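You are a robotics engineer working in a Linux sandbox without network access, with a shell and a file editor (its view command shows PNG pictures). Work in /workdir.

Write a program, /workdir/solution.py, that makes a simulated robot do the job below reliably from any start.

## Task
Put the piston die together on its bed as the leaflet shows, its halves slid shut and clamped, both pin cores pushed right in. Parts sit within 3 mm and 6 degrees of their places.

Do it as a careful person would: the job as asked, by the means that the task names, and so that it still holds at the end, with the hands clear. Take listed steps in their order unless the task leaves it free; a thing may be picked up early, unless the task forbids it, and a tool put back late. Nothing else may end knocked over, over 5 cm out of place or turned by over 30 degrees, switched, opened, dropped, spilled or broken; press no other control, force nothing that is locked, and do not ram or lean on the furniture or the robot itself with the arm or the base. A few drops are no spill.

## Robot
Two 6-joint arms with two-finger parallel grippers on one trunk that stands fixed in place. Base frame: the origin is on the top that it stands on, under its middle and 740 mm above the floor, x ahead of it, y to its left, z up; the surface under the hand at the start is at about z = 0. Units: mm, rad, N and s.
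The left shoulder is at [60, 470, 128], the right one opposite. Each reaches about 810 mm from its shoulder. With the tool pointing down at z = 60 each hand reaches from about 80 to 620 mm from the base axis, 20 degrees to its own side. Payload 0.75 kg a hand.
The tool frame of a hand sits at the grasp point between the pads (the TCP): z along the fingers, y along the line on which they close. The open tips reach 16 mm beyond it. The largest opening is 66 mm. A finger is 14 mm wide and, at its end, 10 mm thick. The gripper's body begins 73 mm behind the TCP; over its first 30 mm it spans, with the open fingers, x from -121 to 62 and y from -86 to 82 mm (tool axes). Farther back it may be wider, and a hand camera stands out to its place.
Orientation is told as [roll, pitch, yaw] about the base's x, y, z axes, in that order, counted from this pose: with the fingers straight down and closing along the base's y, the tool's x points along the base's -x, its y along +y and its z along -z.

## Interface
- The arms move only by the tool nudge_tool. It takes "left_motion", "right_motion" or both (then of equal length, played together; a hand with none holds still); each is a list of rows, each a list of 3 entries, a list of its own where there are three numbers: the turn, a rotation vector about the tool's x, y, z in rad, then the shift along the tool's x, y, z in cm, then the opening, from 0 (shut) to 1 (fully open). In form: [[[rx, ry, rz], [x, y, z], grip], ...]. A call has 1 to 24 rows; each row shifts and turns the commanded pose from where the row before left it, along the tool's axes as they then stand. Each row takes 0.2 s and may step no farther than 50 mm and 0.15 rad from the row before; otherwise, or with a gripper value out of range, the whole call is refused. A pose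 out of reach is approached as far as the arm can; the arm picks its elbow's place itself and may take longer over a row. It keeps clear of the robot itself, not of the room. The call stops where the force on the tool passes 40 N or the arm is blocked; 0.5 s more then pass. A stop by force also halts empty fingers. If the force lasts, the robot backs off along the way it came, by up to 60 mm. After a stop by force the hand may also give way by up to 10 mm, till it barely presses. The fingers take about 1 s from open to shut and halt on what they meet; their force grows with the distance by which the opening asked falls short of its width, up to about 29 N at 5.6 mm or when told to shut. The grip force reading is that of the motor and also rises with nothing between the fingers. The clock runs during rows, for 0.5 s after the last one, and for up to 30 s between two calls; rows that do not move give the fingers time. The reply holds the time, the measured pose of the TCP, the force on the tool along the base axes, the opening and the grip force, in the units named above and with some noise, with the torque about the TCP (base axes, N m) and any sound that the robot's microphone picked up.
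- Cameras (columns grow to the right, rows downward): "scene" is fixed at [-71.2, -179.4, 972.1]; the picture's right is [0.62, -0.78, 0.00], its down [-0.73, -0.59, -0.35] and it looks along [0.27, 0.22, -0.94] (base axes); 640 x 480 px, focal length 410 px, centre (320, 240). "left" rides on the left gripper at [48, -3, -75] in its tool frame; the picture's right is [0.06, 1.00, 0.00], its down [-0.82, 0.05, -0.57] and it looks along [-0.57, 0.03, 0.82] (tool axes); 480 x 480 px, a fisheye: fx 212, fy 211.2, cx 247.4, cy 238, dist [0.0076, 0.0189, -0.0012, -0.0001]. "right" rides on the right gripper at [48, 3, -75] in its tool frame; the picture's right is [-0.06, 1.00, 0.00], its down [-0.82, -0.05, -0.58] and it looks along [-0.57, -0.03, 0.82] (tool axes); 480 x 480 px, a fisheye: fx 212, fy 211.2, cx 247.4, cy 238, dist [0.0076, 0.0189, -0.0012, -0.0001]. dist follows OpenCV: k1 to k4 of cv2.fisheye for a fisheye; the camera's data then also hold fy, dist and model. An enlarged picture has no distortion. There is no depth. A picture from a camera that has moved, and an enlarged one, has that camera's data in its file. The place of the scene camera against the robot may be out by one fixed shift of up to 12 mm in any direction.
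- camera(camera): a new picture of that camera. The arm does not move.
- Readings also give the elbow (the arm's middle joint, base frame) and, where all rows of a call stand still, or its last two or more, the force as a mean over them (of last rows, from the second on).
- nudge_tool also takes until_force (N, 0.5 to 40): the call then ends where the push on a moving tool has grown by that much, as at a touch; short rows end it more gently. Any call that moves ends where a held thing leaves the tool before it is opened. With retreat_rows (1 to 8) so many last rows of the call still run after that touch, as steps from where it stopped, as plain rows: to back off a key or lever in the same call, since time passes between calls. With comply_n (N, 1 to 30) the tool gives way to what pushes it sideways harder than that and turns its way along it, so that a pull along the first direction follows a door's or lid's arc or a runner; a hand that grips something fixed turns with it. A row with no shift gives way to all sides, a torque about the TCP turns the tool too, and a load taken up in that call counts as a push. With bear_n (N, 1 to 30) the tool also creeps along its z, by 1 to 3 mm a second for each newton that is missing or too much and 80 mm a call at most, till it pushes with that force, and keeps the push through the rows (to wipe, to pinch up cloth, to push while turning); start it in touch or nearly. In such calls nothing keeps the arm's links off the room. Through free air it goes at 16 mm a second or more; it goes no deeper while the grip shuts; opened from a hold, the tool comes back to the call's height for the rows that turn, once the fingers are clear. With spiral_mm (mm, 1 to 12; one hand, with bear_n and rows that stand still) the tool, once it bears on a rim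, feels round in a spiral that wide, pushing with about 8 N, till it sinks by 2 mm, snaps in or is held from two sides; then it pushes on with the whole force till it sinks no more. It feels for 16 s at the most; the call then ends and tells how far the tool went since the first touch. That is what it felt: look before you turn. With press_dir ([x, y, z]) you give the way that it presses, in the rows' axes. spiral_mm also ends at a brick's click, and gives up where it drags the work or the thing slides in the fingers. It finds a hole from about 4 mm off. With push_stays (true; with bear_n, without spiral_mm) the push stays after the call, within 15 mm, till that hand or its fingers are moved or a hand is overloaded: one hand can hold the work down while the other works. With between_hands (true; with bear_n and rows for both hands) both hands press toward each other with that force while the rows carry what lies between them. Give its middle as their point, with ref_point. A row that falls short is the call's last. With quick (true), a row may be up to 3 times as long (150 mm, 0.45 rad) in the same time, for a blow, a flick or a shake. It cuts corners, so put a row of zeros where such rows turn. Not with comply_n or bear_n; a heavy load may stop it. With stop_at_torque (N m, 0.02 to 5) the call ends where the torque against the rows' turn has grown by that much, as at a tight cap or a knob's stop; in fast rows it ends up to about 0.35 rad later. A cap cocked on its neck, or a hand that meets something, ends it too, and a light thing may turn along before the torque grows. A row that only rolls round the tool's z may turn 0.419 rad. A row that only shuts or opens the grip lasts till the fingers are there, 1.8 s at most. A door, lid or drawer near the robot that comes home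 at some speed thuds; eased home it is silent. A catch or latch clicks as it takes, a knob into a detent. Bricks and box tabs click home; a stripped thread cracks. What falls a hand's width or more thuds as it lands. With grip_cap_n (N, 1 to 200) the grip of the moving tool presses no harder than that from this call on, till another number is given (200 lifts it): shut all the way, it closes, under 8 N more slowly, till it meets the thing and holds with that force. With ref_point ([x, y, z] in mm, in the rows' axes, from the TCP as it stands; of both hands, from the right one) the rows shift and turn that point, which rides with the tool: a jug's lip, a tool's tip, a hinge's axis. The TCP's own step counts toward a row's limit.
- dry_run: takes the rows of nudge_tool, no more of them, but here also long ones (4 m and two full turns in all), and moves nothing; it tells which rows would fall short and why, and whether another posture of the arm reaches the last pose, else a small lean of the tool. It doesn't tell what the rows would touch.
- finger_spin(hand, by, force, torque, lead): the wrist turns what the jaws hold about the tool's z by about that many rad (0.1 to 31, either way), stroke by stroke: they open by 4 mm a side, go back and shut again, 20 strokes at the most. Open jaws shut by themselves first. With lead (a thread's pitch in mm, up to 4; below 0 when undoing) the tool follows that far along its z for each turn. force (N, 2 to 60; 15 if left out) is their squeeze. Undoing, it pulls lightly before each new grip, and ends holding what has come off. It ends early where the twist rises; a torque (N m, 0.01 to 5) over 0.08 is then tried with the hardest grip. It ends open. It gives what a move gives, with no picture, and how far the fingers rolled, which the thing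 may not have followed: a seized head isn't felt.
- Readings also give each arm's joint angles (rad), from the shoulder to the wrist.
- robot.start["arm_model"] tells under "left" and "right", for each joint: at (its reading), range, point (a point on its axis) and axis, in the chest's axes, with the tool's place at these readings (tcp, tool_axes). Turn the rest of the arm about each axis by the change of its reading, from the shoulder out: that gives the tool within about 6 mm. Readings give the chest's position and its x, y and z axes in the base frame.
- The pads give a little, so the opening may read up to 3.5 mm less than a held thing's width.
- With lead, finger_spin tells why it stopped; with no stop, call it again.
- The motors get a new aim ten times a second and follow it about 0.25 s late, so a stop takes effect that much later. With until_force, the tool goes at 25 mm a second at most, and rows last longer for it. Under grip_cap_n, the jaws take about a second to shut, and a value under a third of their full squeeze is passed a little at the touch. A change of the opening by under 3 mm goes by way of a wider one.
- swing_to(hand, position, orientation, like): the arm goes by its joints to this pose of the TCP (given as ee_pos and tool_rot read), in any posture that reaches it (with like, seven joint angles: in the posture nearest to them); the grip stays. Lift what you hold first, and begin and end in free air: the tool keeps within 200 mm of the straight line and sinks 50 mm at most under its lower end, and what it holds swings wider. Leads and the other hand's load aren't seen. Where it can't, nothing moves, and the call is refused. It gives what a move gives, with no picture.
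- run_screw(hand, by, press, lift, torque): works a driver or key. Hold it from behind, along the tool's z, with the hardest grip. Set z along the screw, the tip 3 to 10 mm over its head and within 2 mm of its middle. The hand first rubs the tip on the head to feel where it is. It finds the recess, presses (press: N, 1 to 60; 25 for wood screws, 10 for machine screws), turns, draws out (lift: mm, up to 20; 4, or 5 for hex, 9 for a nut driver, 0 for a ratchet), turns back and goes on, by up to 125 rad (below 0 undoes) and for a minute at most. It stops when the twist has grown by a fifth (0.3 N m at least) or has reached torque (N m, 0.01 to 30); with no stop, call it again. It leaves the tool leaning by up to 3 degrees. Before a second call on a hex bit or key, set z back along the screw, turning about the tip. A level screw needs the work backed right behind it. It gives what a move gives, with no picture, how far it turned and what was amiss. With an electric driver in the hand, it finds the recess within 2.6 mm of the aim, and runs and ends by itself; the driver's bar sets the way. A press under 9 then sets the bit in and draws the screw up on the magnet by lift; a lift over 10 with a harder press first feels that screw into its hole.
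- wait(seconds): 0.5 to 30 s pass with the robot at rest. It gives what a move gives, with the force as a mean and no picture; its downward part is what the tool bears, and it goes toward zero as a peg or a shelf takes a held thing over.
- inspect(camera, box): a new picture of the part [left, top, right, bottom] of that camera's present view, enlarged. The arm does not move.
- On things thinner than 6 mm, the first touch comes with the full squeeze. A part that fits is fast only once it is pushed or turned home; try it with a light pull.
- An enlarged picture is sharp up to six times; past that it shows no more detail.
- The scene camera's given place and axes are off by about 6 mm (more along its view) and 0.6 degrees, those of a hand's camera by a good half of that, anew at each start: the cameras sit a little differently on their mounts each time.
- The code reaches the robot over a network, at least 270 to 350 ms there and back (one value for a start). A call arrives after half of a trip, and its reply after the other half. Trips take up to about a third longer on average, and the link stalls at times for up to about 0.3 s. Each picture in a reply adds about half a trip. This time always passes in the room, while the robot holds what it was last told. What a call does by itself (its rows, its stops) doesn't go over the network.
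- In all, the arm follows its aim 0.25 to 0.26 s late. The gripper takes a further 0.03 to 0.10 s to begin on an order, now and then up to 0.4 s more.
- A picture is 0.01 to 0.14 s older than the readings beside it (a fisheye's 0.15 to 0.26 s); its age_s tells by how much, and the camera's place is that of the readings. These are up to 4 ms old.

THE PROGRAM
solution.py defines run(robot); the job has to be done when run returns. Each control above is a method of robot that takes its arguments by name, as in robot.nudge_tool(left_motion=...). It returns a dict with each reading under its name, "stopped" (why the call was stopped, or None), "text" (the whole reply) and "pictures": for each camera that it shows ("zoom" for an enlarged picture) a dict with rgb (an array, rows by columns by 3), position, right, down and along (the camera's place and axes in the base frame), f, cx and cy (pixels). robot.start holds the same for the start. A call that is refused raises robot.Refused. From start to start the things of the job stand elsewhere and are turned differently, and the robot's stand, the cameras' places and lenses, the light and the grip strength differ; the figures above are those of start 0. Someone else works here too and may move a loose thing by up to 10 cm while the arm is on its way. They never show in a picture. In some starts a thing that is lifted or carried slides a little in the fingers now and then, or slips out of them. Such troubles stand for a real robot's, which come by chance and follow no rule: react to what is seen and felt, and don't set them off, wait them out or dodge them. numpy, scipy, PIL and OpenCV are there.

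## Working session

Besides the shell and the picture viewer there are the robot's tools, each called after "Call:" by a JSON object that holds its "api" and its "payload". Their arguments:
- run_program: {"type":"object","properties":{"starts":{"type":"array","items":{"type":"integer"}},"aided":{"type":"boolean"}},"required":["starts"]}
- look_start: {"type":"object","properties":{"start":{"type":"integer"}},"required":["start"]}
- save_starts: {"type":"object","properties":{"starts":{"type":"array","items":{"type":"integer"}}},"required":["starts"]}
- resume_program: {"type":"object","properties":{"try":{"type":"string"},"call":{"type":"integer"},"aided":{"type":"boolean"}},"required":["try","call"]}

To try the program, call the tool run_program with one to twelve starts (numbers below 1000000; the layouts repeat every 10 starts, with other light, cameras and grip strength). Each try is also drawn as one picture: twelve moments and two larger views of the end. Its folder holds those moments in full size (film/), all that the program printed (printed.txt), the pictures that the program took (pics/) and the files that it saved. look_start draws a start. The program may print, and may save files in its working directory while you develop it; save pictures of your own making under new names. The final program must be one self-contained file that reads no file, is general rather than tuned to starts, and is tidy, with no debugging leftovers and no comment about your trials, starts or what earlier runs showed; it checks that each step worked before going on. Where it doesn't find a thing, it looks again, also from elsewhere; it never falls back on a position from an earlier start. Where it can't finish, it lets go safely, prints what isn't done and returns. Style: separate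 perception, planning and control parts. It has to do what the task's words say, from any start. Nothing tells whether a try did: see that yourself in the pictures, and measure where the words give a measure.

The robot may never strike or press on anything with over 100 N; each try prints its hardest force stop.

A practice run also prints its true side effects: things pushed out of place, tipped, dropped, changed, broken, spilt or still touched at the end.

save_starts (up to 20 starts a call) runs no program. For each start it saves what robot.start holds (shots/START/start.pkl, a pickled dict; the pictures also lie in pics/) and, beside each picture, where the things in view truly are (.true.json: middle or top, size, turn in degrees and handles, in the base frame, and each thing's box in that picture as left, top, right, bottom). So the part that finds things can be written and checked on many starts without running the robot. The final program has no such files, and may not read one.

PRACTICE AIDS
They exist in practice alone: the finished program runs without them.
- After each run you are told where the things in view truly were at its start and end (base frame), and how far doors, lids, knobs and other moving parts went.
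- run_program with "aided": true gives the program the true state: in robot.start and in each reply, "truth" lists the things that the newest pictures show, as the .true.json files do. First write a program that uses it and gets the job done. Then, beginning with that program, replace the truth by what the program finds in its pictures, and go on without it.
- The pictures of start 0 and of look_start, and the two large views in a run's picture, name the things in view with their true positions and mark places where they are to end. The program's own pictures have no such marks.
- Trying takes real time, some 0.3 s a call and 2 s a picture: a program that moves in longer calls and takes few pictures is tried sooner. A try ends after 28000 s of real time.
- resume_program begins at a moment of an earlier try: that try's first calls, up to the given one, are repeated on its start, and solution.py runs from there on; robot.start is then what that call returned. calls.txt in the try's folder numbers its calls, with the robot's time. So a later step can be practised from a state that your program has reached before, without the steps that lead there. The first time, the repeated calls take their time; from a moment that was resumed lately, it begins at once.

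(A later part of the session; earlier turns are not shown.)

```bash
cd /workdir && cat src/30_vision.py src/25_kin.py
```

```text
# =============================================================================================
# Perception: fitting models to the edges in pictures
# =============================================================================================

class Placement:
    """A pose to be estimated, with what was believed of it before: a mean and its information."""

    def __init__(self, pose, spread=None, axes=None):
        self.pose = self.prior = pose
        self.information = None if spread is None else information_of(spread, axes)
        self.covariance = None


def information_of(spread, axes=None):
    """Information of spreads along and about three axes (mm, degrees)."""
    spread = np.r_[spread[:3], np.radians(spread[3:])]
    frame = np.kron(np.eye(2), np.eye(3) if axes is None else axes)
    return frame @ np.diag(spread ** -2.0) @ frame.T


class Body:
    """A mesh at a placement. One that isn't matched only hides what lies behind it."""

    def __init__(self, mesh, placement, matched=True, offset=None):
        self.mesh, self.placement, self.matched = mesh, placement, matched
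        self.offset = offset or Pose()

    @property
    def pose(self):
        return self.placement.pose @ self.offset


class Picture:
    """One camera picture with its lens. Points are given in the camera's own axes."""

    def __init__(self, data, table=None, wide=True):
        self.rgb = data["rgb"]
        self.size = np.array(self.rgb.shape[1::-1])
        self.focal = np.array([data["f"], data.get("fy", data["f"])], float)
        self.centre = np.array([data["cx"], data["cy"]], float) - 0.5
        self.distortion = data["dist"] if data.get("model") == "fisheye" else None
        self.logs = np.log(cv2.GaussianBlur(self.rgb.astype(np.float32), (0, 0), 0.7) + 12.0)
        red, green, blue = self.logs.transpose(2, 0, 1)
        self.colours = np.dstack([self.logs.mean(2), red - green, green - blue])
        self.clipped_red = np.float32(0.1) * (red > math.log(258))
        self.table = self._table_colour(table) if wide else table

    def _table_colour(self, before):
        """The table's colour in this camera: at first, that of the brighter half of what lies ahead."""
        if before is None:
            ahead = self.colours[40:200, 110:370].reshape(-1, 3)
            before = np.median(ahead[ahead[:, 0] >= np.median(ahead[:, 0])], 0)
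        wooden = (np.abs(self.colours - before) < [0.7, 0.12, 0.13]).all(2)
        return np.median(self.colours[wooden], 0) if wooden.sum() > 2000 else before

    def without_dark(self):
        """A copy in which all that is much darker than the table looks alike."""
        flat = copy.copy(self)
        flat.logs = np.dstack([np.clip(self.colours[..., 0] - self.table[0], -0.6, -0.25) * 3] * 3)
        return flat

    def _bent(self, angle):
        return angle * (1 + sum(k * angle ** (2 * i + 2) for i, k in enumerate(self.distortion)))

    def project(self, points):
        if self.distortion is None:
            return self.centre + self.focal * points[..., :2] / np.maximum(points[..., 2:], 1e-3)
        radius = np.linalg.norm(points[..., :2], axis=-1, keepdims=True) + 1e-9
        angle = np.arctan2(radius, points[..., 2:])
        return self.centre + self.focal * self._bent(angle) * points[..., :2] / radius

    def rays(self, pixels):
        flat = (np.asarray(pixels, float) - self.centre) / self.focal
        if self.distortion is None:
            return unit(np.c_[flat, np.ones(len(flat))])
        radius = np.linalg.norm(flat, axis=1, keepdims=True) + 1e-9
        angles = np.linspace(0, 1.8, 400)
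        angle = np.interp(radius, self._bent(angles), angles)
        return np.c_[np.sin(angle) * flat / radius, np.cos(angle)]

    def shows(self, pixels, margin=3):
        inside = ((pixels > margin) & (pixels < self.size - 1 - margin)).all(-1)
        if self.distortion is not None:
            inside &= np.linalg.norm(pixels - self.centre, axis=-1) < 240 - margin
        return inside

    def sample(self, image, pixels):
        grid = pixels.astype(np.float32)
        return cv2.remap(image, grid[..., 0], grid[..., 1], cv2.INTER_LINEAR,
                         borderMode=cv2.BORDER_REPLICATE)

    def likeness(self, pixels, material):
        """How much the colour at a grid of pixels is like the material's, from 0 to 1."""
        middle, spread = COLOURS[material]
        miss = self.sample(self.colours, pixels) - self.table - middle
        miss[..., 1] += np.clip(-miss[..., 1], 0, self.sample(self.clipped_red, pixels))
        return (1 / (1 + ((miss / spread) ** 2).sum(-1) ** 2 / 4)).astype(np.float32)


def cast(bodies, eye, rays):
    """What each ray meets first: its distance, the body's number, the normal and the material."""
    depth, owner = np.full(len(rays), 1e5), np.full(len(rays), -1)
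    normal, material = np.zeros((len(rays), 3)), np.zeros(len(rays), int)
    for number, body in enumerate(bodies):
        pose = body.pose
        distance, face = body.mesh.cast(pose.inverse(eye), rays @ pose.R)
        closer = distance < depth
        depth[closer], owner[closer] = distance[closer], number
        normal[closer] = body.mesh.normals[face[closer]] @ pose.R.T
        material[closer] = body.mesh.materials[face[closer]]
    return depth, owner, normal, material


class EdgePoints:
    """Points along those edges of the bodies that should show in a picture."""

    def __init__(self, picture, camera, bodies, spacing=6.0):
        self.picture, self.camera, self.bodies = picture, camera, bodies
        found = [self._candidates(number, body, spacing)
                 for number, body in enumerate(bodies) if body.matched]
        self.owner, self.edge, self.fraction, self.local, self.tangent = (
            np.concatenate(column) for column in zip(*found))
        self.materials = np.zeros((len(self.owner), 2), int)
        self.normal = np.zeros((len(self.owner), 2))
        seen = self.in_camera()
        self.keep(picture.shows(picture.project(seen)) & (seen[:, 2] > 5))
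        self._keep_visible()

    def __len__(self):
        return len(self.owner)

    def _candidates(self, number, body, spacing):
        mesh, to_camera = body.mesh, self.camera.pose.inverse @ body.pose
        eye = to_camera.inverse.t
        facing = (mesh.normals @ eye > mesh.offsets)[mesh.edge_faces]
        edges = np.flatnonzero((facing[:, 0] != facing[:, 1]) | (mesh.sharp & facing.all(1)))
        start, end = (mesh.points[mesh.edges[edges, k]] for k in range(2))
        pixels = np.linalg.norm(unit(end - eye) - unit(start - eye), axis=1) * self.picture.focal[0]
        counts = np.diff(np.r_[0, np.floor(np.cumsum(pixels / spacing) + 0.5)]).astype(int)
        which = np.repeat(np.arange(len(edges)), counts)
        rank = np.arange(len(which)) - np.repeat(np.cumsum(counts) - counts, counts)
        fraction = (rank + 0.5) / counts[which]
        span = (end - start)[which]
        return (np.full(len(which), number), edges[which], fraction,
                start[which] + fraction[:, None] * span, unit(span))

    def keep(self, mask):
        for name in ("owner", "edge", "fraction", "local", "tangent", "materials", "normal"):
            setattr(self, name, getattr(self, name)[mask])

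    def in_world(self, along=0.0):
        points = self.local + along * self.tangent
        for number in np.unique(self.owner):
            points[self.owner == number] = self.bodies[number].pose(points[self.owner == number])
        return points

    def in_camera(self, along=0.0):
        return self.camera.pose.inverse(self.in_world(along))

    def pixels(self):
        return self.picture.project(self.in_camera())

    def _keep_visible(self):
        """Looks just beside each point on both sides, and keeps it where the two differ."""
        pose, count = self.camera.pose, len(self)
        seen = self.in_camera()
        pixels, distance = self.picture.project(seen), np.linalg.norm(seen, axis=1)
        along = unit(self.picture.project(self.in_camera(0.05)) - pixels)
        self.normal = along[:, ::-1] * [1, -1]
        beside = np.concatenate([pixels - 0.7 * self.normal, pixels + 0.7 * self.normal])
        rays = self.picture.rays(beside) @ pose.R.T
        rays, depth, owner, normal, material = (value.reshape(2, count, *value.shape[1:])
                                                for value in (rays, *cast(self.bodies, pose.t, rays)))
        slack = 0.4 + 2.0 * distance / self.picture.focal[0]
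        off_face = np.abs(((pose(seen) - pose.t - rays * depth[..., None]) * normal).sum(2))
        own = owner == self.owner
        unhidden = ((depth > distance - slack) | (off_face < np.where(own, 0.8, 0.05))).all(0) & own.any(0)
        differs = ((material[0] != material[1]) | ((normal[0] * normal[1]).sum(1) < 0.87)
                   | (np.abs(depth[0] - depth[1]) > 2 * slack + 1.5))
        self.materials = material.T
        self.keep(unhidden & differs)

    def profiles(self, reach):
        """At each pixel up to `reach` across each point: the strength of the picture's edges,
        whether one runs the right way there, and the brightness."""
        pixels, steps = self.pixels(), np.arange(-reach - 2, reach + 3)
        line = pixels[:, None] + steps[None, :, None] * self.normal[:, None]
        along = self.normal[:, None, ::-1] * [1, -1]
        rows = [self.picture.sample(self.picture.logs, line + k * along) for k in (-1.5, 0, 1.5)]
        colour = sum(rows) / 3
        change = colour[:, 2:] - colour[:, :-2]
        light = change.mean(2)
        strength = np.sqrt(light ** 2 + 3.0 * ((change - light[..., None]) ** 2).sum(2))
        lengthwise = np.abs(rows[2] - rows[0]).mean(2)[:, 1:-1]
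        aligned = (strength > 0.9 * lengthwise) & self.picture.shows(line[:, 1:-1], 1)
        return strength, aligned, np.exp(colour).mean(2)

    def search(self, reach, hypotheses=3):
        """Notes the picture's best edges across each point, and how much each is to be trusted."""
        strength, aligned, brightness = self.profiles(reach)
        middle = strength[:, 1:-1]
        peak = (middle > strength[:, :-2]) & (middle >= strength[:, 2:]) & aligned[:, 1:-1]
        trust = np.where(peak, np.clip((middle - 0.025) / (middle + 0.08), 0, 1), 0)
        steepness = np.log((strength + 1e-4) * (brightness[:, 2:] + brightness[:, :-2]))
        before, middle, after = steepness[:, :-2], steepness[:, 1:-1], steepness[:, 2:]
        place = np.arange(-reach, reach + 1) + np.clip(
            0.5 * (before - after) / np.minimum(before - 2 * middle + after, -0.1), -1.3, 1.3)
        rank = trust * np.exp(-0.5 * (np.arange(-reach, reach + 1) / reach) ** 2)
        best = np.argsort(-rank, axis=1)[:, :hypotheses]
        self.trust = np.take_along_axis(trust, best, 1)
        self.found = (np.where(self.trust > 0, np.take_along_axis(place, best, 1), 0)
                      + (self.pixels() * self.normal).sum(1)[:, None])

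    def misses(self):
        return self.found - (self.pixels() * self.normal).sum(1)[:, None]

    def pull(self, blur):
        """Each point's weight and its way to the edges that it may belong to, in pixels."""
        miss = self.misses()
        share = self.trust * np.exp(-0.5 * (miss / blur) ** 2)
        total = share.sum(1)
        return total / (total + 0.15), (share * miss).sum(1) / (total + 1e-9)

    def slopes(self):
        """For each free placement, how its six steps move each point across its edge."""
        seen, world, pose = self.in_camera(), self.in_world(), self.camera.pose
        here = self.picture.project(seen)
        slope = np.stack([((self.picture.project(seen + 0.01 * axis) - here) * self.normal).sum(1)
                          for axis in np.eye(3)], 1) * 100 @ pose.R.T
        result = {}
        if self.camera.information is not None:
            result[self.camera] = -np.c_[slope, np.cross(world - pose.t, slope)]
        for number in np.unique(self.owner):
            placement = self.bodies[number].placement
            if placement.information is not None:
                own = (self.owner == number)[:, None]
                rows = own * np.c_[slope, np.cross(world - placement.pose.t, slope)]
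                result[placement] = result.get(placement, 0) + rows
        return result

    def support(self, body=None, within=1.3):
        """How many of a body's points lie on an edge of the picture, and how many were sought."""
        own = np.ones(len(self), bool) if body is None else self.owner == self.bodies.index(body)
        hit = ((self.trust > 0.1) & (np.abs(self.misses()) < within)).any(1)
        return int((hit & own).sum()), int(own.sum())


def adjust(point_sets, blurs):
    """Moves all free placements till the points lie on the edges found, ever more narrowly."""
    for blur in blurs:
        terms = [(points.slopes(), *points.pull(blur)) for points in point_sets if len(points)]
        free = list({placement: None for slopes, _, _ in terms for placement in slopes})
        if not free:
            return
        slots = {placement: slice(6 * i, 6 * i + 6) for i, placement in enumerate(free)}
        matrix, vector = np.zeros((6 * len(free),) * 2), np.zeros(6 * len(free))
        for slopes, weight, way in terms:
            rows = np.zeros((len(way), len(vector)))
            for placement, block in slopes.items():
                rows[:, slots[placement]] = block
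            weight = weight / (1.5 * max(blur, 1.0)) ** 2
            matrix += rows.T @ (rows * weight[:, None])
            vector += rows.T @ (weight * way)
        for placement, slot in slots.items():
            matrix[slot, slot] += placement.information
            vector[slot] += placement.information @ placement.prior.minus(placement.pose)
        covariance = np.linalg.inv(matrix)
        step = covariance @ vector
        for placement, slot in slots.items():
            placement.pose = placement.pose.stepped(step[slot])
            placement.covariance = covariance[slot, slot]


def fit(views, reaches=(10, 4), spacing=6.0):
    """Fits the free placements to views (picture, camera, bodies); gives their edge points."""
    for reach in reaches:
        point_sets = [EdgePoints(picture, camera, bodies, spacing)
                      for picture, camera, bodies in views]
        for points in point_sets:
            if len(points):
                points.search(int(reach))
            else:
                points.trust = points.found = np.zeros((0, 1))
        adjust(point_sets, np.geomspace(reach / 2, max(0.8, reach / 8), 6))
    return point_sets


def best_shift(points, reach):
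    """The shift in the picture, up to `reach` pixels, that lays the most points on edges."""
    strength, aligned, _ = points.profiles(int(reach * 1.5))
    score = (strength / (strength + 0.15) * aligned).astype(np.float32)
    score = cv2.GaussianBlur(cv2.dilate(score, np.ones((1, 3))), (7, 1), 1.5)
    score -= cv2.blur(score, (21, 1))
    steps = np.arange(-reach, reach + 1, max(1, reach // 20))
    shifts = np.stack(np.meshgrid(steps, steps), -1).reshape(-1, 2)
    column = np.rint(points.normal @ shifts.T).astype(int) + score.shape[1] // 2
    return shifts[np.argmax(np.take_along_axis(score, column, 1).sum(0))]
# =============================================================================================
# Models: the arms
# =============================================================================================

POINTING_DOWN = np.diag([-1.0, 1.0, -1.0])


def read_tool(readings, hand):
    turned_by = Rotation.from_euler("xyz", readings[hand + "_tool_rot"]).as_matrix()
    return Pose(readings[hand + "_ee_pos"], turned_by @ POINTING_DOWN)


def read_camera(data):
    return Pose(data["position"], square(np.array([data["right"], data["down"], data["along"]]).T))


class Linkage:
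    """An arm's six moving joints, in the base frame."""

    def __init__(self, start, hand):
        model = start["arm_model"][hand]
        chest = Pose(start["chest position"], square(np.array(start["chest axes"]).T))
        self.moving = [i for i, (low, high) in enumerate(model["range"]) if high > low]
        self.home, self.range, points, axes = (
            np.array(model[key], float)[self.moving] for key in ("at", "range", "point", "axis"))
        self.points, self.axes = chest(points), unit(axes @ chest.R.T)
        self.tool = chest @ Pose(model["tcp"], square(np.array(model["tool_axes"]).T))

    def forward(self, angles):
        """The tool's pose, and the step it makes for a turn of each joint."""
        R, t, points, axes = np.eye(3), np.zeros(3), [], []
        for point, axis, own in zip(self.points, self.axes,
                                    turn(self.axes * (angles - self.home)[:, None])):
            points.append(R @ point + t)
            axes.append(R @ axis)
            R, t = R @ own, R @ (point - own @ point) + t
        tool = Pose(t, R) @ self.tool
        return tool, np.c_[np.cross(axes, tool.t - points), axes].T

    def inverse(self, pose, near):
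        """The joint angles next to `near` that give the pose, or come nearest to it."""
        angles, weights = np.array(near, float), np.r_[1, 1, 1, 200, 200, 200]
        for _ in range(40):
            tool, jacobian = self.forward(angles)
            miss, jacobian = pose.minus(tool) * weights, jacobian * weights[:, None]
            if np.abs(miss).max() < 0.005:
                break
            step = np.linalg.solve(jacobian.T @ jacobian + 4 * np.eye(6), jacobian.T @ miss)
            angles += step * min(1.0, 0.4 / np.abs(step).max())
        return angles


class Calibration:
    """Where an arm's tool and camera truly are for its readings. A Kalman filter follows the
    offsets of the joints, of the tool and of the base, and a rest that passes as the arm moves."""

    PASSING = np.r_[[0.7] * 3, [0.005] * 3]

    def __init__(self, start, hand):
        self.linkage = Linkage(start, hand)
        self.mount = read_tool(start, hand).inverse @ read_camera(start["pictures"][hand])
        self.fingers, self.anchored = Pose(), False
        self.state = np.zeros(24)
        self.covariance = np.diag(np.r_[0.02, 0.02, 0.02, 0.05, 0.05, 0.06, [4.0] * 3, [0.02] * 3,
                                        8.0, 8.0, 3.0, [0.005] * 3, self.PASSING] ** 2)

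    def _flange(self, angles):
        joints, tool, base, passing = self.state.reshape(4, 6)
        bare, jacobian = self.linkage.forward(angles + joints)
        return (Pose().stepped(base) @ bare @ Pose().stepped(tool)).stepped(passing), jacobian

    def tool(self, angles):
        return self._flange(angles)[0] @ self.fingers

    def angles_for(self, pose, near):
        joints, tool, base, passing = self.state.reshape(4, 6)
        bare = (Pose().stepped(base).inverse @ (pose @ self.fingers.inverse).stepped(-passing)
                @ Pose().stepped(tool).inverse)
        return self.linkage.inverse(bare, near + joints) - joints

    @property
    def base(self):
        return Pose().stepped(self.state[12:18])

    @property
    def camera_in_tool(self):
        return self.fingers.inverse @ self.mount

    def _camera(self, angles):
        flange, jacobian = self._flange(angles)
        camera = flange @ self.mount
        slopes = np.c_[jacobian, np.kron(np.eye(2), flange.R), lever(flange.t), np.eye(6)]
        return camera, lever(camera.t - flange.t) @ slopes

    def camera(self, angles):
        pose, slopes = self._camera(angles)
        placement = Placement(pose)
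        placement.information = np.linalg.inv(slopes @ self.covariance @ slopes.T)
        return placement

    def learn(self, angles, camera):
        """Takes in a camera's placement that was fitted from this filter's own forecast."""
        _, slopes = self._camera(angles)
        forecast = slopes @ self.covariance @ slopes.T
        gain = self.covariance @ slopes.T @ np.linalg.inv(forecast)
        for _ in range(3):
            self.state += gain @ camera.pose.minus(self._camera(angles)[0])
        self.covariance += gain @ (camera.covariance - forecast) @ gain.T

    def loosen_base(self, angles):
        """Allows for the bench's frame being taken from a first sight of the bed."""
        if not self.anchored:
            self.covariance[12:18, 12:18] += np.diag([10.0, 10.0, 0.0, 0.0, 0.0, 0.04]) ** 2
        self.anchored = True
        return self.camera(angles).information

    def travel(self, distance):
        kept = np.r_[np.ones(18), np.full(6, 0.85 * math.exp(-distance / 150))]
        drift = np.r_[np.full(6, 0.001 * distance / 300), np.zeros(12)]
        self.state *= kept
        self.covariance = (self.covariance * np.outer(kept, kept)
                           + np.diag(np.r_[drift ** 2, (1 - kept[18:] ** 2) * self.PASSING ** 2]))
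```

```bash
cd /workdir && cat src/10_geometry.py dev/log.py dev/trace.py build.sh tmp/p.sh tmp/sub.py
```

```text
import copy
import itertools
import math

import cv2
import numpy as np
from scipy.spatial.transform import Rotation


# =============================================================================================
# Geometry
# =============================================================================================

def turn(vector):
    return Rotation.from_rotvec(vector).as_matrix()


def turn_vector(matrix):
    return Rotation.from_matrix(matrix).as_rotvec()


def about_x(degrees):
    return turn([math.radians(degrees), 0.0, 0.0])


def about_y(degrees):
    return turn([0.0, math.radians(degrees), 0.0])


def about_z(degrees):
    return turn([0.0, 0.0, math.radians(degrees)])


def lever(arm):
    """How a step (shift, turn) of a body moves its point that lies so far from its origin."""
    return np.block([[np.eye(3), np.cross(arm, np.eye(3))], [np.zeros((3, 3)), np.eye(3)]])


def unit(vector):
    return vector / (np.linalg.norm(vector, axis=-1, keepdims=True) + 1e-12)


def square(matrix):
    """The turn nearest to a matrix of rounded axes."""
    left, _, right = np.linalg.svd(matrix)
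    return left @ right


def wrap(degrees, period=360.0):
    return (degrees + period / 2) % period - period / 2


class Pose:
    """A rigid placement: turn R, then shift t (mm)."""

    def __init__(self, t=(0, 0, 0), R=None):
        self.t = np.array(t, float)
        self.R = np.eye(3) if R is None else np.array(R, float)

    def __matmul__(self, other):
        return Pose(self.R @ other.t + self.t, self.R @ other.R)

    def __call__(self, points):
        return np.asarray(points, float) @ self.R.T + self.t

    @property
    def inverse(self):
        return Pose(-self.R.T @ self.t, self.R.T)

    @property
    def yaw(self):
        return math.degrees(math.atan2(self.R[1, 0] - self.R[0, 1], self.R[0, 0] + self.R[1, 1]))

    @property
    def tilt(self):
        return math.degrees(math.acos(np.clip(self.R[2, 2], -1, 1)))

    def shifted(self, by):
        return Pose(self.t + by, self.R)

    def stepped(self, step):
        """Shifted by step[:3] and turned about its own origin by step[3:], in the parent's axes."""
        return Pose(self.t + step[:3], turn(step[3:]) @ self.R)

    def minus(self, other):
        """The step that leads from the other pose to this one."""
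        return np.r_[self.t - other.t, turn_vector(self.R @ other.R.T)]

    def toward(self, other, share):
        return self.stepped(other.minus(self) * share)


UP = np.array([0.0, 0.0, 1.0])
MIRROR = Pose(R=np.diag([1.0, -1.0, 1.0]))


def placed(x=0.0, y=0.0, z=0.0, yaw=0.0):
    return Pose([x, y, z], about_z(yaw))


class Mesh:
    """A solid's flat faces. A face is (loops, material); its first loop runs anticlockwise seen
    from outside, and further loops are holes and run the other way."""

    def __init__(self, faces):
        index, points, fans, starts, normals, offsets, sides = {}, [], [], [], [], [], {}
        self.materials = np.array([material for _, material in faces])
        for number, (loops, _) in enumerate(faces):
            outer = np.asarray(loops[0], float)
            normal = unit(np.cross(outer - outer[0], np.roll(outer, -1, 0) - outer[0]).sum(0))
            normals.append(normal)
            offsets.append(normal @ outer.mean(0))
            starts.append(len(fans))
            for loop in loops:
                ids = []
                for point in loop:
                    ids.append(index.setdefault(tuple(np.round(point, 4) + 0.0), len(points)))
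                    if ids[-1] == len(points):
                        points.append(point)
                fans += [(ids[0], a, b) for a, b in zip(ids[1:], ids[2:])]
                for a, b in zip(ids, ids[1:] + ids[:1]):
                    sides.setdefault((min(a, b), max(a, b)), []).append(number)
        self.points = np.array(points, float)
        self.fans = np.array(fans)
        self.fan_face = np.repeat(np.arange(len(faces)), np.diff(starts + [len(fans)]))
        self.normals, self.offsets = np.array(normals), np.array(offsets)
        pairs = [(key, owners[i:i + 2]) for key, owners in sides.items()
                 for i in range(0, len(owners) - 1, 2)]
        self.edges = np.array([key for key, _ in pairs])
        self.edge_faces = np.array([owners for _, owners in pairs])
        bend = (self.normals[self.edge_faces[:, 0]] * self.normals[self.edge_faces[:, 1]]).sum(1)
        self.sharp = bend < math.cos(math.radians(32))
        self.low, self.high = self.points.min(0), self.points.max(0)
        self.centre = (self.low + self.high) / 2
        self.radius = np.linalg.norm(self.points - self.centre, axis=1).max()

    def cast(self, eye, rays):
        """Distance to the first face along each unit ray from the eye, and that face's number."""
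        depth, face = np.full(len(rays), np.inf), np.zeros(len(rays), int)
        away = self.centre - eye
        along = rays @ away
        near = np.flatnonzero(away @ away - along * np.abs(along) < self.radius ** 2
                              if away @ away > self.radius ** 2 else np.ones(len(rays), bool))
        height = self.normals @ eye - self.offsets
        keep = height[self.fan_face] > 1e-6
        if not len(near) or not keep.any():
            return depth, face
        a, b, c = (self.points[self.fans[keep, k]] - eye for k in range(3))
        walls = np.stack([np.cross(a, b), np.cross(b, c), np.cross(c, a)])
        sign = np.sign((walls[0] * c).sum(1))
        walls = (walls * sign[:, None]).astype(np.float32)
        faces, first = np.unique(self.fan_face[keep], return_index=True)
        for chunk in np.array_split(near, len(near) // 2000 + 1):
            d = rays[chunk].astype(np.float32).T
            inside = (walls[0] @ d >= 0) & (walls[1] @ d >= 0) & (walls[2] @ d >= 0)
            hit = np.add.reduceat(inside * sign[:, None].astype(np.int8), first, axis=0) != 0
            which, ray = np.nonzero(hit)
            slope = (self.normals[faces[which]] * rays[chunk[ray]]).sum(1)
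            distance = height[faces[which]] / np.maximum(-slope, 1e-9)
            order = np.argsort(-distance)
            depth[chunk[ray[order]]] = distance[order]
            face[chunk[ray[order]]] = faces[which[order]]
        return depth, face

    def surface(self, spacing):
        """Points all over the outside, about so far apart, and the material at each."""
        points, materials = [], []
        for axis in range(3):
            across = [k for k in range(3) if k != axis]
            steps = [np.arange(self.low[k] - 2.7, self.high[k] + 3, spacing) for k in across]
            targets = np.tile(self.centre, (len(steps[0]) * len(steps[1]), 1))
            targets[:, across] = np.stack(np.meshgrid(*steps), -1).reshape(-1, 2)
            for side in (-1, 1):
                eye = self.centre + side * 40 * self.radius * np.eye(3)[axis]
                rays = unit(targets - eye)
                depth, face = self.cast(eye, rays)
                met = np.isfinite(depth)
                points.append(eye + rays[met] * depth[met, None])
                materials.append(self.materials[face[met]])
        return np.concatenate(points), np.concatenate(materials)


def rectangle(x0, x1, y0, y1):
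    return np.array([[x0, y0], [x1, y0], [x1, y1], [x0, y1]], float)


def oblong(half_x, half_y, x=0.0, y=0.0):
    return rectangle(x - half_x, x + half_x, y - half_y, y + half_y)


def arc(radius, start, end, count, x=0.0, y=0.0):
    angles = np.radians(np.linspace(start, end, count))
    return np.c_[x + radius * np.cos(angles), y + radius * np.sin(angles)]


def circle(radius, x=0.0, y=0.0, count=24):
    return arc(radius, 0, 360, count + 1, x, y)[:-1]


def at_height(outline, z):
    return np.c_[outline, np.full(len(outline), float(z))]


def walls_between(rings, material):
    count = len(rings[0])
    return [([[low[i], low[(i + 1) % count], high[(i + 1) % count], high[i]]], material)
            for low, high in zip(rings, rings[1:]) for i in range(count)]


def solid(levels, material, holes=()):
    """Faces of a body whose anticlockwise outline passes through the levels (outline, z) from
    the bottom up. Each hole lists its levels from the top down."""
    rings = [at_height(*level) for level in levels]
    faces = walls_between(rings, material)
    top, bottom = [rings[-1]], [rings[0][::-1]]
    for hole in holes:
        inner = [at_height(*level) for level in hole]
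        faces += walls_between(inner, material)
        top.append(inner[0][::-1])
        if hole[-1][1] > levels[0][1]:
            faces.append(([inner[-1]], material))
        else:
            bottom.append(inner[-1])
    return faces + [(top, material), (bottom, material)]


def prism(outline, z0, z1, material, holes=()):
    return solid([(outline, z0), (outline, z1)], material, holes)


def turned(profile, material, bore=(), count=24, x=0.0, y=0.0):
    """A body of revolution: (radius, z) of the outside going up and of the bore going down."""
    outside, inside = ([(circle(r, x, y, count), z) for r, z in p] for p in (profile, bore))
    return solid(outside, material, [inside] if inside else [])


def moved(faces, pose):
    order = 1 if np.linalg.det(pose.R) > 0 else -1
    return [([pose(loop)[::order] for loop in loops], material) for loops, material in faces]


import pickle as _pickle
class Log:
    def __init__(s,robot): s.robot=robot; s.items=[('start',{},robot.start)]; s.start=robot.start; s.Refused=robot.Refused; s.tag=''; s.wall={}
    def __getattr__(s,name):
        def f(**k):
            import time; t=time.time(); r=getattr(s.robot,name)(**k); s.wall[name]=round(s.wall.get(name,0)+time.time()-t,1); r['tag']=s.tag; s.items.append((name,k,r))
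            x=r.get('text','')
            if name!='dry_run' and (r.get('stopped') or 'out of reach' in x or 'would meet' in x or r.get('sound')): print(f'  [{len(s.items)-1}] !!',r.get('stopped'),r.get('sound'),' | '.join(l for l in x.split('\n') if ':' not in l[:24] or 'reach' in l or 'meet' in l)[:300])
            return r
        return f
    def now(s): return [r['t'] for _,_,r in s.items if 't' in r][-1]
    def save(s):
        pics={}; items=[]
        for i,(n,k,r) in enumerate(s.items):
            r=dict(r)
            if r.get('pictures'):
                pics[i]={c:cv2.imencode('.png',p['rgb'])[1] for c,p in r['pictures'].items()}; r['pictures']={c:{**p,'rgb':None} for c,p in r['pictures'].items()}
            items.append((n,k,r))
        _pickle.dump(items,open('log.pkl','wb')); keys=list(pics)
        for j in range(0,len(keys),60): _pickle.dump({i:pics[i] for i in keys[j:j+60]},open(f'logpics{j//60}.pkl','wb'))
np.set_printoptions(precision=2,suppress=True,linewidth=170)


# ---- development tail: trace, checkpoints, overlays
import os as _os, time as _time, traceback as _tb
np.set_printoptions(precision=2,suppress=True,linewidth=170)
RESUME=None; STOP=99; OVERLAYS=False; SKIP=(); GO_ON=False
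if _os.path.exists('/workdir/dev/opts.py'): exec(open('/workdir/dev/opts.py').read())
_G=globals(); _L=None
def _calls(): return _L.base+len(_L.items)-1
def _note(self,*w): print(f'  [{_calls()}]',*[f'{x:.2f}' if isinstance(x,float) else np.array(x) if isinstance(x,tuple) else x for x in w],flush=True)
Hand.note=_note
def _overlay(ps,im):
    hit=((ps.trust>0.1)&(np.abs(ps.misses())<1.5)).any(1) if len(ps) else []
    for u,h in zip(ps.pixels(),hit):
        x,y=np.rint(u).astype(int); im[max(y,0):y+1+(not h),max(x,0):x+1]=(0,255,0) if h else (255,0,255)
_S={}
def _m(p): return (p.t,p.R)
def _dump(eye,view):
    a=eye.arm; tool=view.camera.pose@eye.calibration.camera_in_tool.inverse
    _S[_calls()]=dict(i=len(_L.items)-1,hand=a.hand,cam=_m(view.camera.pose),tool=_m(tool),gap=a.gap,things=[(eye.bench.things.index(t),t.name,_m(t.pose),t.fitted) for t in eye.bench.known()],held=a.held and (a.held.name,_m(tool@a.hold)))
    if not OVERLAYS: return
    im=(255*(view.picture.rgb/255.)**.7).astype(np.uint8); a=eye.arm; cam=Placement(view.camera.pose); tool=cam.pose@eye.calibration.camera_in_tool.inverse
    b=[Body(t.kind.mesh,Placement(t.pose)) for t in eye.bench.known()]+gripper_bodies(Placement(tool),Pose(),a.gap,True)
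    if a.held: b.append(Body(a.held.kind.mesh,Placement(tool@a.hold)))
    if eye.bench.known(): _overlay(fit([(view.picture,cam,b)],(3,),5)[0],im)
    cv2.putText(im,str(_calls()),(4,16),0,.5,(255,255,0),1); cv2.imwrite(f'ov_{_calls():04d}.png',im[...,::-1])
_look=Eye.look; _see=Eye.see_held
def _look2(self,focus=None):
    v=_look(self,focus)
    if v is None: print(f'  [{_calls()}] look failed')
    _dump(self,self.last)
    return v
def _see2(self,view,*a):
    old=self.arm.hold; anchor=self.arm.gripped; ok=_see(self,view,*a); d=(self.arm.hold@Pose(old.inverse(PAD))).minus(Pose(PAD,old.R))
    if not ok or np.linalg.norm(d[:3])>.5 or np.linalg.norm(d[3:])>.02: print(f'  [{_calls()}] held',ok,'slip' if anchor is not self.arm.gripped else '',d[:3],np.degrees(d[3:]),self.arm.gap)
    _dump(self,view); return ok
Eye.look=_look2; Eye.see_held=_see2
_judge=judge
def judge(*a,**k):
    r=_judge(*a,**k)
    if len(a)>4: print('    judge',np.array(r))
    return r
def run(robot):
    global _L
    _L=robot=Log(robot); robot.base=0; first=0; w0=_time.time()
    try:
        job=Job(robot); job.survey(); print('survey:',[t.name for t in job.bench.things if t.pose is None],job.bench.bed.pose.t,job.bench.bed.pose.yaw)
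        for n,seat in list(enumerate(job.seats))[first:STOP]:
            if n in SKIP: continue
            print(f'== {n} {seat.label} at call {_calls()} t={_L.now():.0f} wall={_time.time()-w0:.0f} cpu={_time.process_time():.0f}'); robot.tag=seat.label
            if not job.complete(seat):
                if not GO_ON: break
                t=[t for t in job.named(seat.name) if not t.fitted][0]; t.put(seat.pose,SEATED,SEATED); t.fitted=True
        else:
            for hand in job.hands: hand.park()
    except Exception: _tb.print_exc()
    finally: print('end',_L.now(),_time.time()-w0,_L.wall); robot.save(); _pickle.dump(_S,open('states.pkl','wb'))
#!/bin/bash
# build.sh [dev files...] : concatenates src into solution.py, then any dev tail
cd /workdir; : > solution.py
for f in src/*.py; do cat $f >> solution.py; printf '\n\n' >> solution.py; done
for f in "$@"; do cat $f >> solution.py; done
python - <<'P'
s=open('/workdir/solution.py').read().rstrip()+'\n'; open('/workdir/solution.py','w').write(s); compile(s,'solution.py','exec')
P
#!/bin/bash
# p.sh run_dir first_seat last_seat
awk -v a=$2 -v b=$3 '/^== /{n=$2} n>=a&&n<=b' /workdir/runs/$1/printed.txt | cut -c1-120
def sub(f,a,b,n=1):
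    f='/workdir/'+f; s=open(f).read(); assert a in s,(f,a); open(f,'w').write(s.replace(a,b,n))
def cut(f,a,b,new):
    f='/workdir/'+f; s=open(f).read(); i=s.index(a); j=s.index(b,i) if b else len(s); open(f,'w').write(s[:i]+new+s[j:])
```

```bash
cd /workdir && ls runs | tail -8; tmp/p.sh 030_start47 0 3 | head -90
```

```text
024_start11
025_start9
026_start32
029_start32
030_start41
030_start44
030_start47
030_start48
survey: [] [204.92 -46.74  -0.  ] 1.2524455861472352
== 0 right side core at call 16 t=48 wall=84 cpu=36
  [17] grasp left 4.58 [1.   0.01 0.  ] [ 1.    0.02 -0.  ]
  [23] at grasp [-0.35 -1.06 -0.88]
  [25] held True  [-0.1   0.25  0.28] [-1.25 -0.16 -0.15] 10.5
  [31] line 3.48 [-0.55 -0.32  0.  ] 0.08
  [32] feed 9.14 [-0.28  0.03  0.  ] [ 2.1 -9.2 -0.3]
  [33] feed 0.10 [-0.27 -0.54 -0.  ] [ 2.8 -7.   5.5]
  [34] feed 0.17 [-0.14 -0.83 -0.  ] [ 1.6 -5.8  5.1]
    judge [0.89 0.97]
  [36] done [-0.12 -0.04  0.5 ] 0.41
== 1 left side core at call 36 t=113 wall=120 cpu=40
  [37] grasp left 7.02 [ 1.    0.02 -0.  ] [ 1.    0.02 -0.  ]
  [42] at grasp [-0.07 -0.06  0.17]
  [50] line 6.85 [ 0.68 -1.33 -0.  ] 0.31
  [52] line 4.93 [-0.61 -1.52 -0.  ] 0.33
  [54] line 3.71 [-0.42 -0.75 -0.  ] 0.32
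  [55] feed 11.49 [0.33 0.26 0.  ] [ 1.2 -2.4  0.3]
  [56] feed -0.49 [-0.34  0.49  0.  ] [ 0.4 -0.9  1.2]
  [57] feed -0.81 [-0.41 -0.17  0.  ] [ 0.3 -1.8 11. ]
    judge [0.95 0.86]
  [59] done [ 0.14 -0.12 -0.31] 0.28
== 2 wedge core at call 59 t=154 wall=153 cpu=43
  [60] grasp left 5.57 [ 0.03 -1.   -0.  ] [-0.02  1.    0.  ]
  [67] at grasp [ 0.5  -0.73  1.74]
  [68] at grasp [-0.59  0.58  2.47]
  [69] at grasp [-0.58  1.02  3.31]
wedge core: something keeps the fingers from the wedge core
  [92] grasp left 5.77 [-0.02  1.   -0.  ] [-0.02  1.    0.  ]
wedge core: the wedge core isn't where it was
  [116] grasp left 15.83 [-0.02  1.   -0.  ] [-0.02  1.    0.  ]
wedge core: the wedge core isn't where it was
  [140] grasp left 15.76 [ 0.02 -1.    0.  ] [-0.02  1.    0.  ]
wedge core: the wedge core isn't where it was
  [164] grasp left 14.49 [ 0.01 -0.85 -0.53] [-0.02  0.85 -0.53]
wedge core: the wedge core isn't where it was
  [189] grasp left 14.55 [-0.01  0.85 -0.53] [-0.02  0.85 -0.53]
wedge core: the wedge core isn't where it was
end 447.1 386.36294865608215 {'swing_to': 1.0, 'nudge_tool': 115.9, 'camera': 65.6, 'dry_run': 35.1, 'inspect': 16.7}
```

```bash
cd /workdir && tmp/p.sh 030_start48 12 16 | head -150
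```

```text
== 12 foam filter at call 429 t=944 wall=872 cpu=181
  [430] grasp right 8.41 [ 0.87  0.49 -0.  ] [-0.96 -0.29  0.  ]
  [435] at grasp [-0.36 -0.38 -1.42]
  [437] look failed
  [437] held True  [-0.11  0.17 -0.04] [ 0.02 -2.08 -0.25] 23.0
  [442] held True  [-0.04 -0.08 -0.31] [-0.1   1.54 -0.02] 23.0
  [444] held True  [ 0.29 -0.02 -0.28] [ 0.   -1.21  0.02] 23.0
  [444] line 6.91 [ 1.06 -0.44  0.  ] 1.03
  [446] line 2.96 [ 0.99 -0.51  0.  ] 0.46
  [448] line 1.98 [ 0.05 -0.55  0.  ] 0.18
  [449] feed 8.08 [-0.97 -1.12  0.  ] [-1.7 -4.9  7.6]
  [450] feed 6.87 [-1.98 -0.22  0.  ] [-1.9 -5.4  9.5]
  [451] feed 1.85 [-2.73 -0.56  0.  ] [-2.  -2.3 10.9]
  [452] feed 1.24 [-3.05  0.27  0.  ] [-2.3 -5.1 10.2]
  [453] held True slip [ 1.86 -0.27 -3.69] [ 1.52 -7.54  0.08] 23.1
  [453] fed 5.46 [-2.48 -1.4   0.  ]
  [455] held True slip [-1.18  0.16 -0.76] [ -0.38 -11.    -0.44] 23.1
  [457] line 7.35 [ 2.18 -0.64  0.  ] 1.03
  [459] line 5.45 [0.05 0.42 0.  ] 0.12
  [460] feed 10.25 [0.22 0.66 0.  ] [-3.  -8.4  7.6]
  [461] feed 10.04 [-0.02  0.68  0.  ] [-2.2 -6.7  7.2]
  [462] feed 9.33 [-0.33  0.37  0.  ] [-1.9 -7.3  8.4]
  [463] feed 6.36 [-0.91 -0.38  0.  ] [ 0.  -3.  17.3]
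  [464] feed 6.41 [-0.79 -0.21  0.  ] [ 1.4 -2.9 21.6]
  [465] held True  [ 0.65 -0.12 -0.53] [-0.05 -1.12 -0.05] 23.4
  [465] fed 7.40 [-1.16 -0.48  0.  ]
  [469] line 6.59 [0.42 2.13 0.  ] 0.53
  [471] line 5.32 [-0.17  0.81  0.  ] 0.63
  [473] line 4.16 [ 0.23 -0.02  0.  ] 1.04
  [474] feed 7.83 [-1.67 -0.71  0.  ] [1.3 4.7 2.3]
  [475] feed 7.91 [-1.36 -0.35  0.  ] [-0.1 -1.4 14.6]
  [476] fed 8.01 [-1.22 -0.29  0.  ]
  [480] line 7.68 [-0.73  0.69  0.  ] 0.43
  [482] line 5.73 [-0.58  0.9   0.  ] 0.73
  [484] line 3.81 [0.33 0.13 0.  ] 0.94
  [485] feed 9.37 [-0.93  0.14  0.  ] [1.7 0.4 6.3]
  [486] feed 8.01 [-1.35 -0.1   0.  ] [1.7 2.8 6.6]
  [487] feed 7.99 [-1.39 -0.02  0.  ] [2.9 3.1 8.8]
  [488] feed 8.09 [-1.32  0.17  0.  ] [ -3.6 -10.9  17.9]
  [489] fed 8.63 [-1.8  -0.42  0.  ]
  [493] line 6.07 [-0.84  0.38 -0.  ] 1.16
  [495] line 5.91 [0.19 0.82 0.  ] 0.96
  [497] line 1.78 [ 0.58 -0.56  0.  ] 1.84
  [499] line 1.30 [-0.47 -0.22  0.  ] 0.09
  [500] feed 10.69 [0.11 0.05 0.  ] [2.2 3.7 5. ]
  [501] feed 8.75 [-1.11 -0.51  0.  ] [0.2 1.1 8.6]
  [502] feed 8.58 [-1.3  -0.56  0.  ] [-4.1 -8.4  6.7]
  [503] feed 8.38 [-1.41 -0.71  0.  ] [-3.6 -9.6  9.1]
  [504] feed 8.32 [-1.53 -0.16  0.  ] [-4.1 -8.8 11.1]
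  [505] fed 8.53 [-1.95 -1.18  0.  ]
  [507] held True  [-1.08  0.17  0.63] [0.27 1.79 0.02] 23.3
  [509] held True slip [ 1.76 -0.13 -1.07] [-0.32  2.1   0.34] 23.3
  [509] line 5.74 [-1.63 -1.71  0.  ] 2.05
  [511] line 3.71 [0.11 0.3  0.  ] 0.85
  [512] feed 9.80 [-0.56 -0.47  0.  ] [1.4 4.7 2.6]
  [513] feed 9.52 [-0.87 -0.5   0.  ] [1.1 5.6 3. ]
  [514] feed 9.49 [-1.04 -0.62  0.  ] [-3.6 -8.9  5.3]
  [515] feed 8.31 [-1.44 -0.75  0.  ] [-3.3 -9.4  9.2]
  [516] fed 9.03 [-1.87 -0.97  0.  ]
  [520] line 9.95 [1.   1.13 0.  ] 0.83
  [522] line 6.93 [0.87 0.65 0.  ] 0.85
  [524] line 5.07 [0.59 0.24 0.  ] 0.79
  [525] feed 10.06 [-0.23  0.4   0.  ] [1.2 2.3 6.1]
  [526] feed 9.64 [-0.68 -0.07  0.  ] [-2.6 -8.1  5.4]
  [527] feed 9.35 [-0.83  0.03  0.  ] [ -2.7 -12.1   8. ]
  [528] feed 8.94 [-0.8   0.31  0.  ] [-2.7 -9.4 11.4]
  [529] held True  [ 0.39 -0.18 -0.06] [0.04 1.15 0.03] 23.4
  [529] fed 9.35 [-1.31 -0.5   0.  ]
foam filter: the foam filter doesn't go in
  [534] look failed
  [535] look failed
  [535] held True  [-0.51  0.11  0.51] [ 0.06 -1.21  0.05] 23.3
  [537] look failed
  [537] line 6.48 [-0.85  0.12  0.  ] 0.19
  [539] look failed
  [539] line 4.56 [0.5  0.15 0.  ] 0.07
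  [540] feed 0.35 [-1.71  1.31  0.  ] [-1.3 -3.   8.5]
  [541] feed -3.07 [-2.18  2.56  0.  ] [-1.8 -0.6  8.7]
  [543] grasp right 32.29 [-1.    0.02  0.01] [ 1. -0.  0.]
  [550] at grasp [ 1.04  1.54 -0.72]
  [551] at grasp [0.03 0.12 0.83]
  [553] look failed
  [553] held True  [ 0.8  -0.1   0.05] [-0.85 -1.23  0.12] 23.2
  [560] line 6.78 [-0.12 -0.97  0.  ] 0.37
  [562] line 4.70 [-0.08 -0.49  0.  ] 0.28
  [563] feed 6.39 [ 0.1  -1.09  0.  ] [2.1 2.2 2.1]
  [564] feed 1.27 [ 0.46 -0.5   0.  ] [-1.5 -3.3 11. ]
  [565] feed 1.09 [ 0.59 -0.15  0.  ] [-1.1 -3.  12.2]
    judge [0.91 0.87]
  [567] done [-0.62  0.19  1.11] 0.18
== 13 crown die at call 567 t=1225 wall=1202 cpu=233
  [568] grasp right 5.64 [ 0.3  -0.95 -0.  ] [ 0.27 -0.96  0.  ]
  [573] at grasp [-0.05 -0.12 -0.99]
  [575] look failed
  [581] line 6.43 [-0.19  0.49  0.  ] 0.49
  [582] feed 15.27 [-0.42  0.52  0.  ] [-0.2 -0.2 -0.7]
  [583] feed 6.42 [-0.48  0.83  0.  ] [ 0.8  0.2 -1.4]
  [584] feed 0.76 [0.56 1.22 0.  ] [-0.5 -0.9  9.2]
    judge [0.83 0.8 ]
  [586] done [0.44 1.12 0.97] 0.71
== 14 pouring cup at call 586 t=1266 wall=1244 cpu=240
  [587] grasp right 2.91 [-0.29  0.96  0.  ] [-0.71  0.7   0.  ]
  [593] at grasp [-0.52 -0.59 -0.01]
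  [601] line 6.82 [ 0.53 -0.2   0.  ] 0.26
  [602] feed 3.07 [0.45 0.44 0.  ] [0.3 0.5 0.9]
  [603] feed 0.96 [0.12 0.83 0.  ] [-1.2 -2.3 13.4]
    judge [0.84 0.84]
  [605] done [0.28 0.72 0.9 ] 0.48
== 15 feeder sleeve at call 605 t=1307 wall=1289 cpu=247
  [606] grasp right 3.67 [0.68 0.73 0.  ] [ 0.86  0.5  -0.  ]
  [612] at grasp [-0.29  0.76 -1.71]
  [613] at grasp [-0.19  0.65 -1.37]
  [620] line 8.22 [-0.62  0.73 -0.  ] 0.23
  [622] line 4.61 [-0.92 -0.34  0.  ] 0.14
  [624] line 2.28 [ 0.33  0.91 -0.01] 0.38
  [626] line 1.62 [-0.65 -0.37  0.01] 0.14
  [627] feed 11.49 [-0.44  0.32 -0.  ] [-1.1 -1.4  7.4]
  [628] feed 3.15 [ 0.02 -0.04  0.  ] [ 0.  -0.2  2.3]
  [629] feed -0.51 [-0.04 -0.3   0.  ] [-0.6  0.  12.6]
    judge [0.97 0.73]
  [631] done [ 0.13 -0.14 -0.38] 0.45
end 1374.4 1350.4886150360107 {'swing_to': 1.0, 'nudge_tool': 710.9, 'camera': 61.7, 'dry_run': 26.0, 'inspect': 234.0}
```

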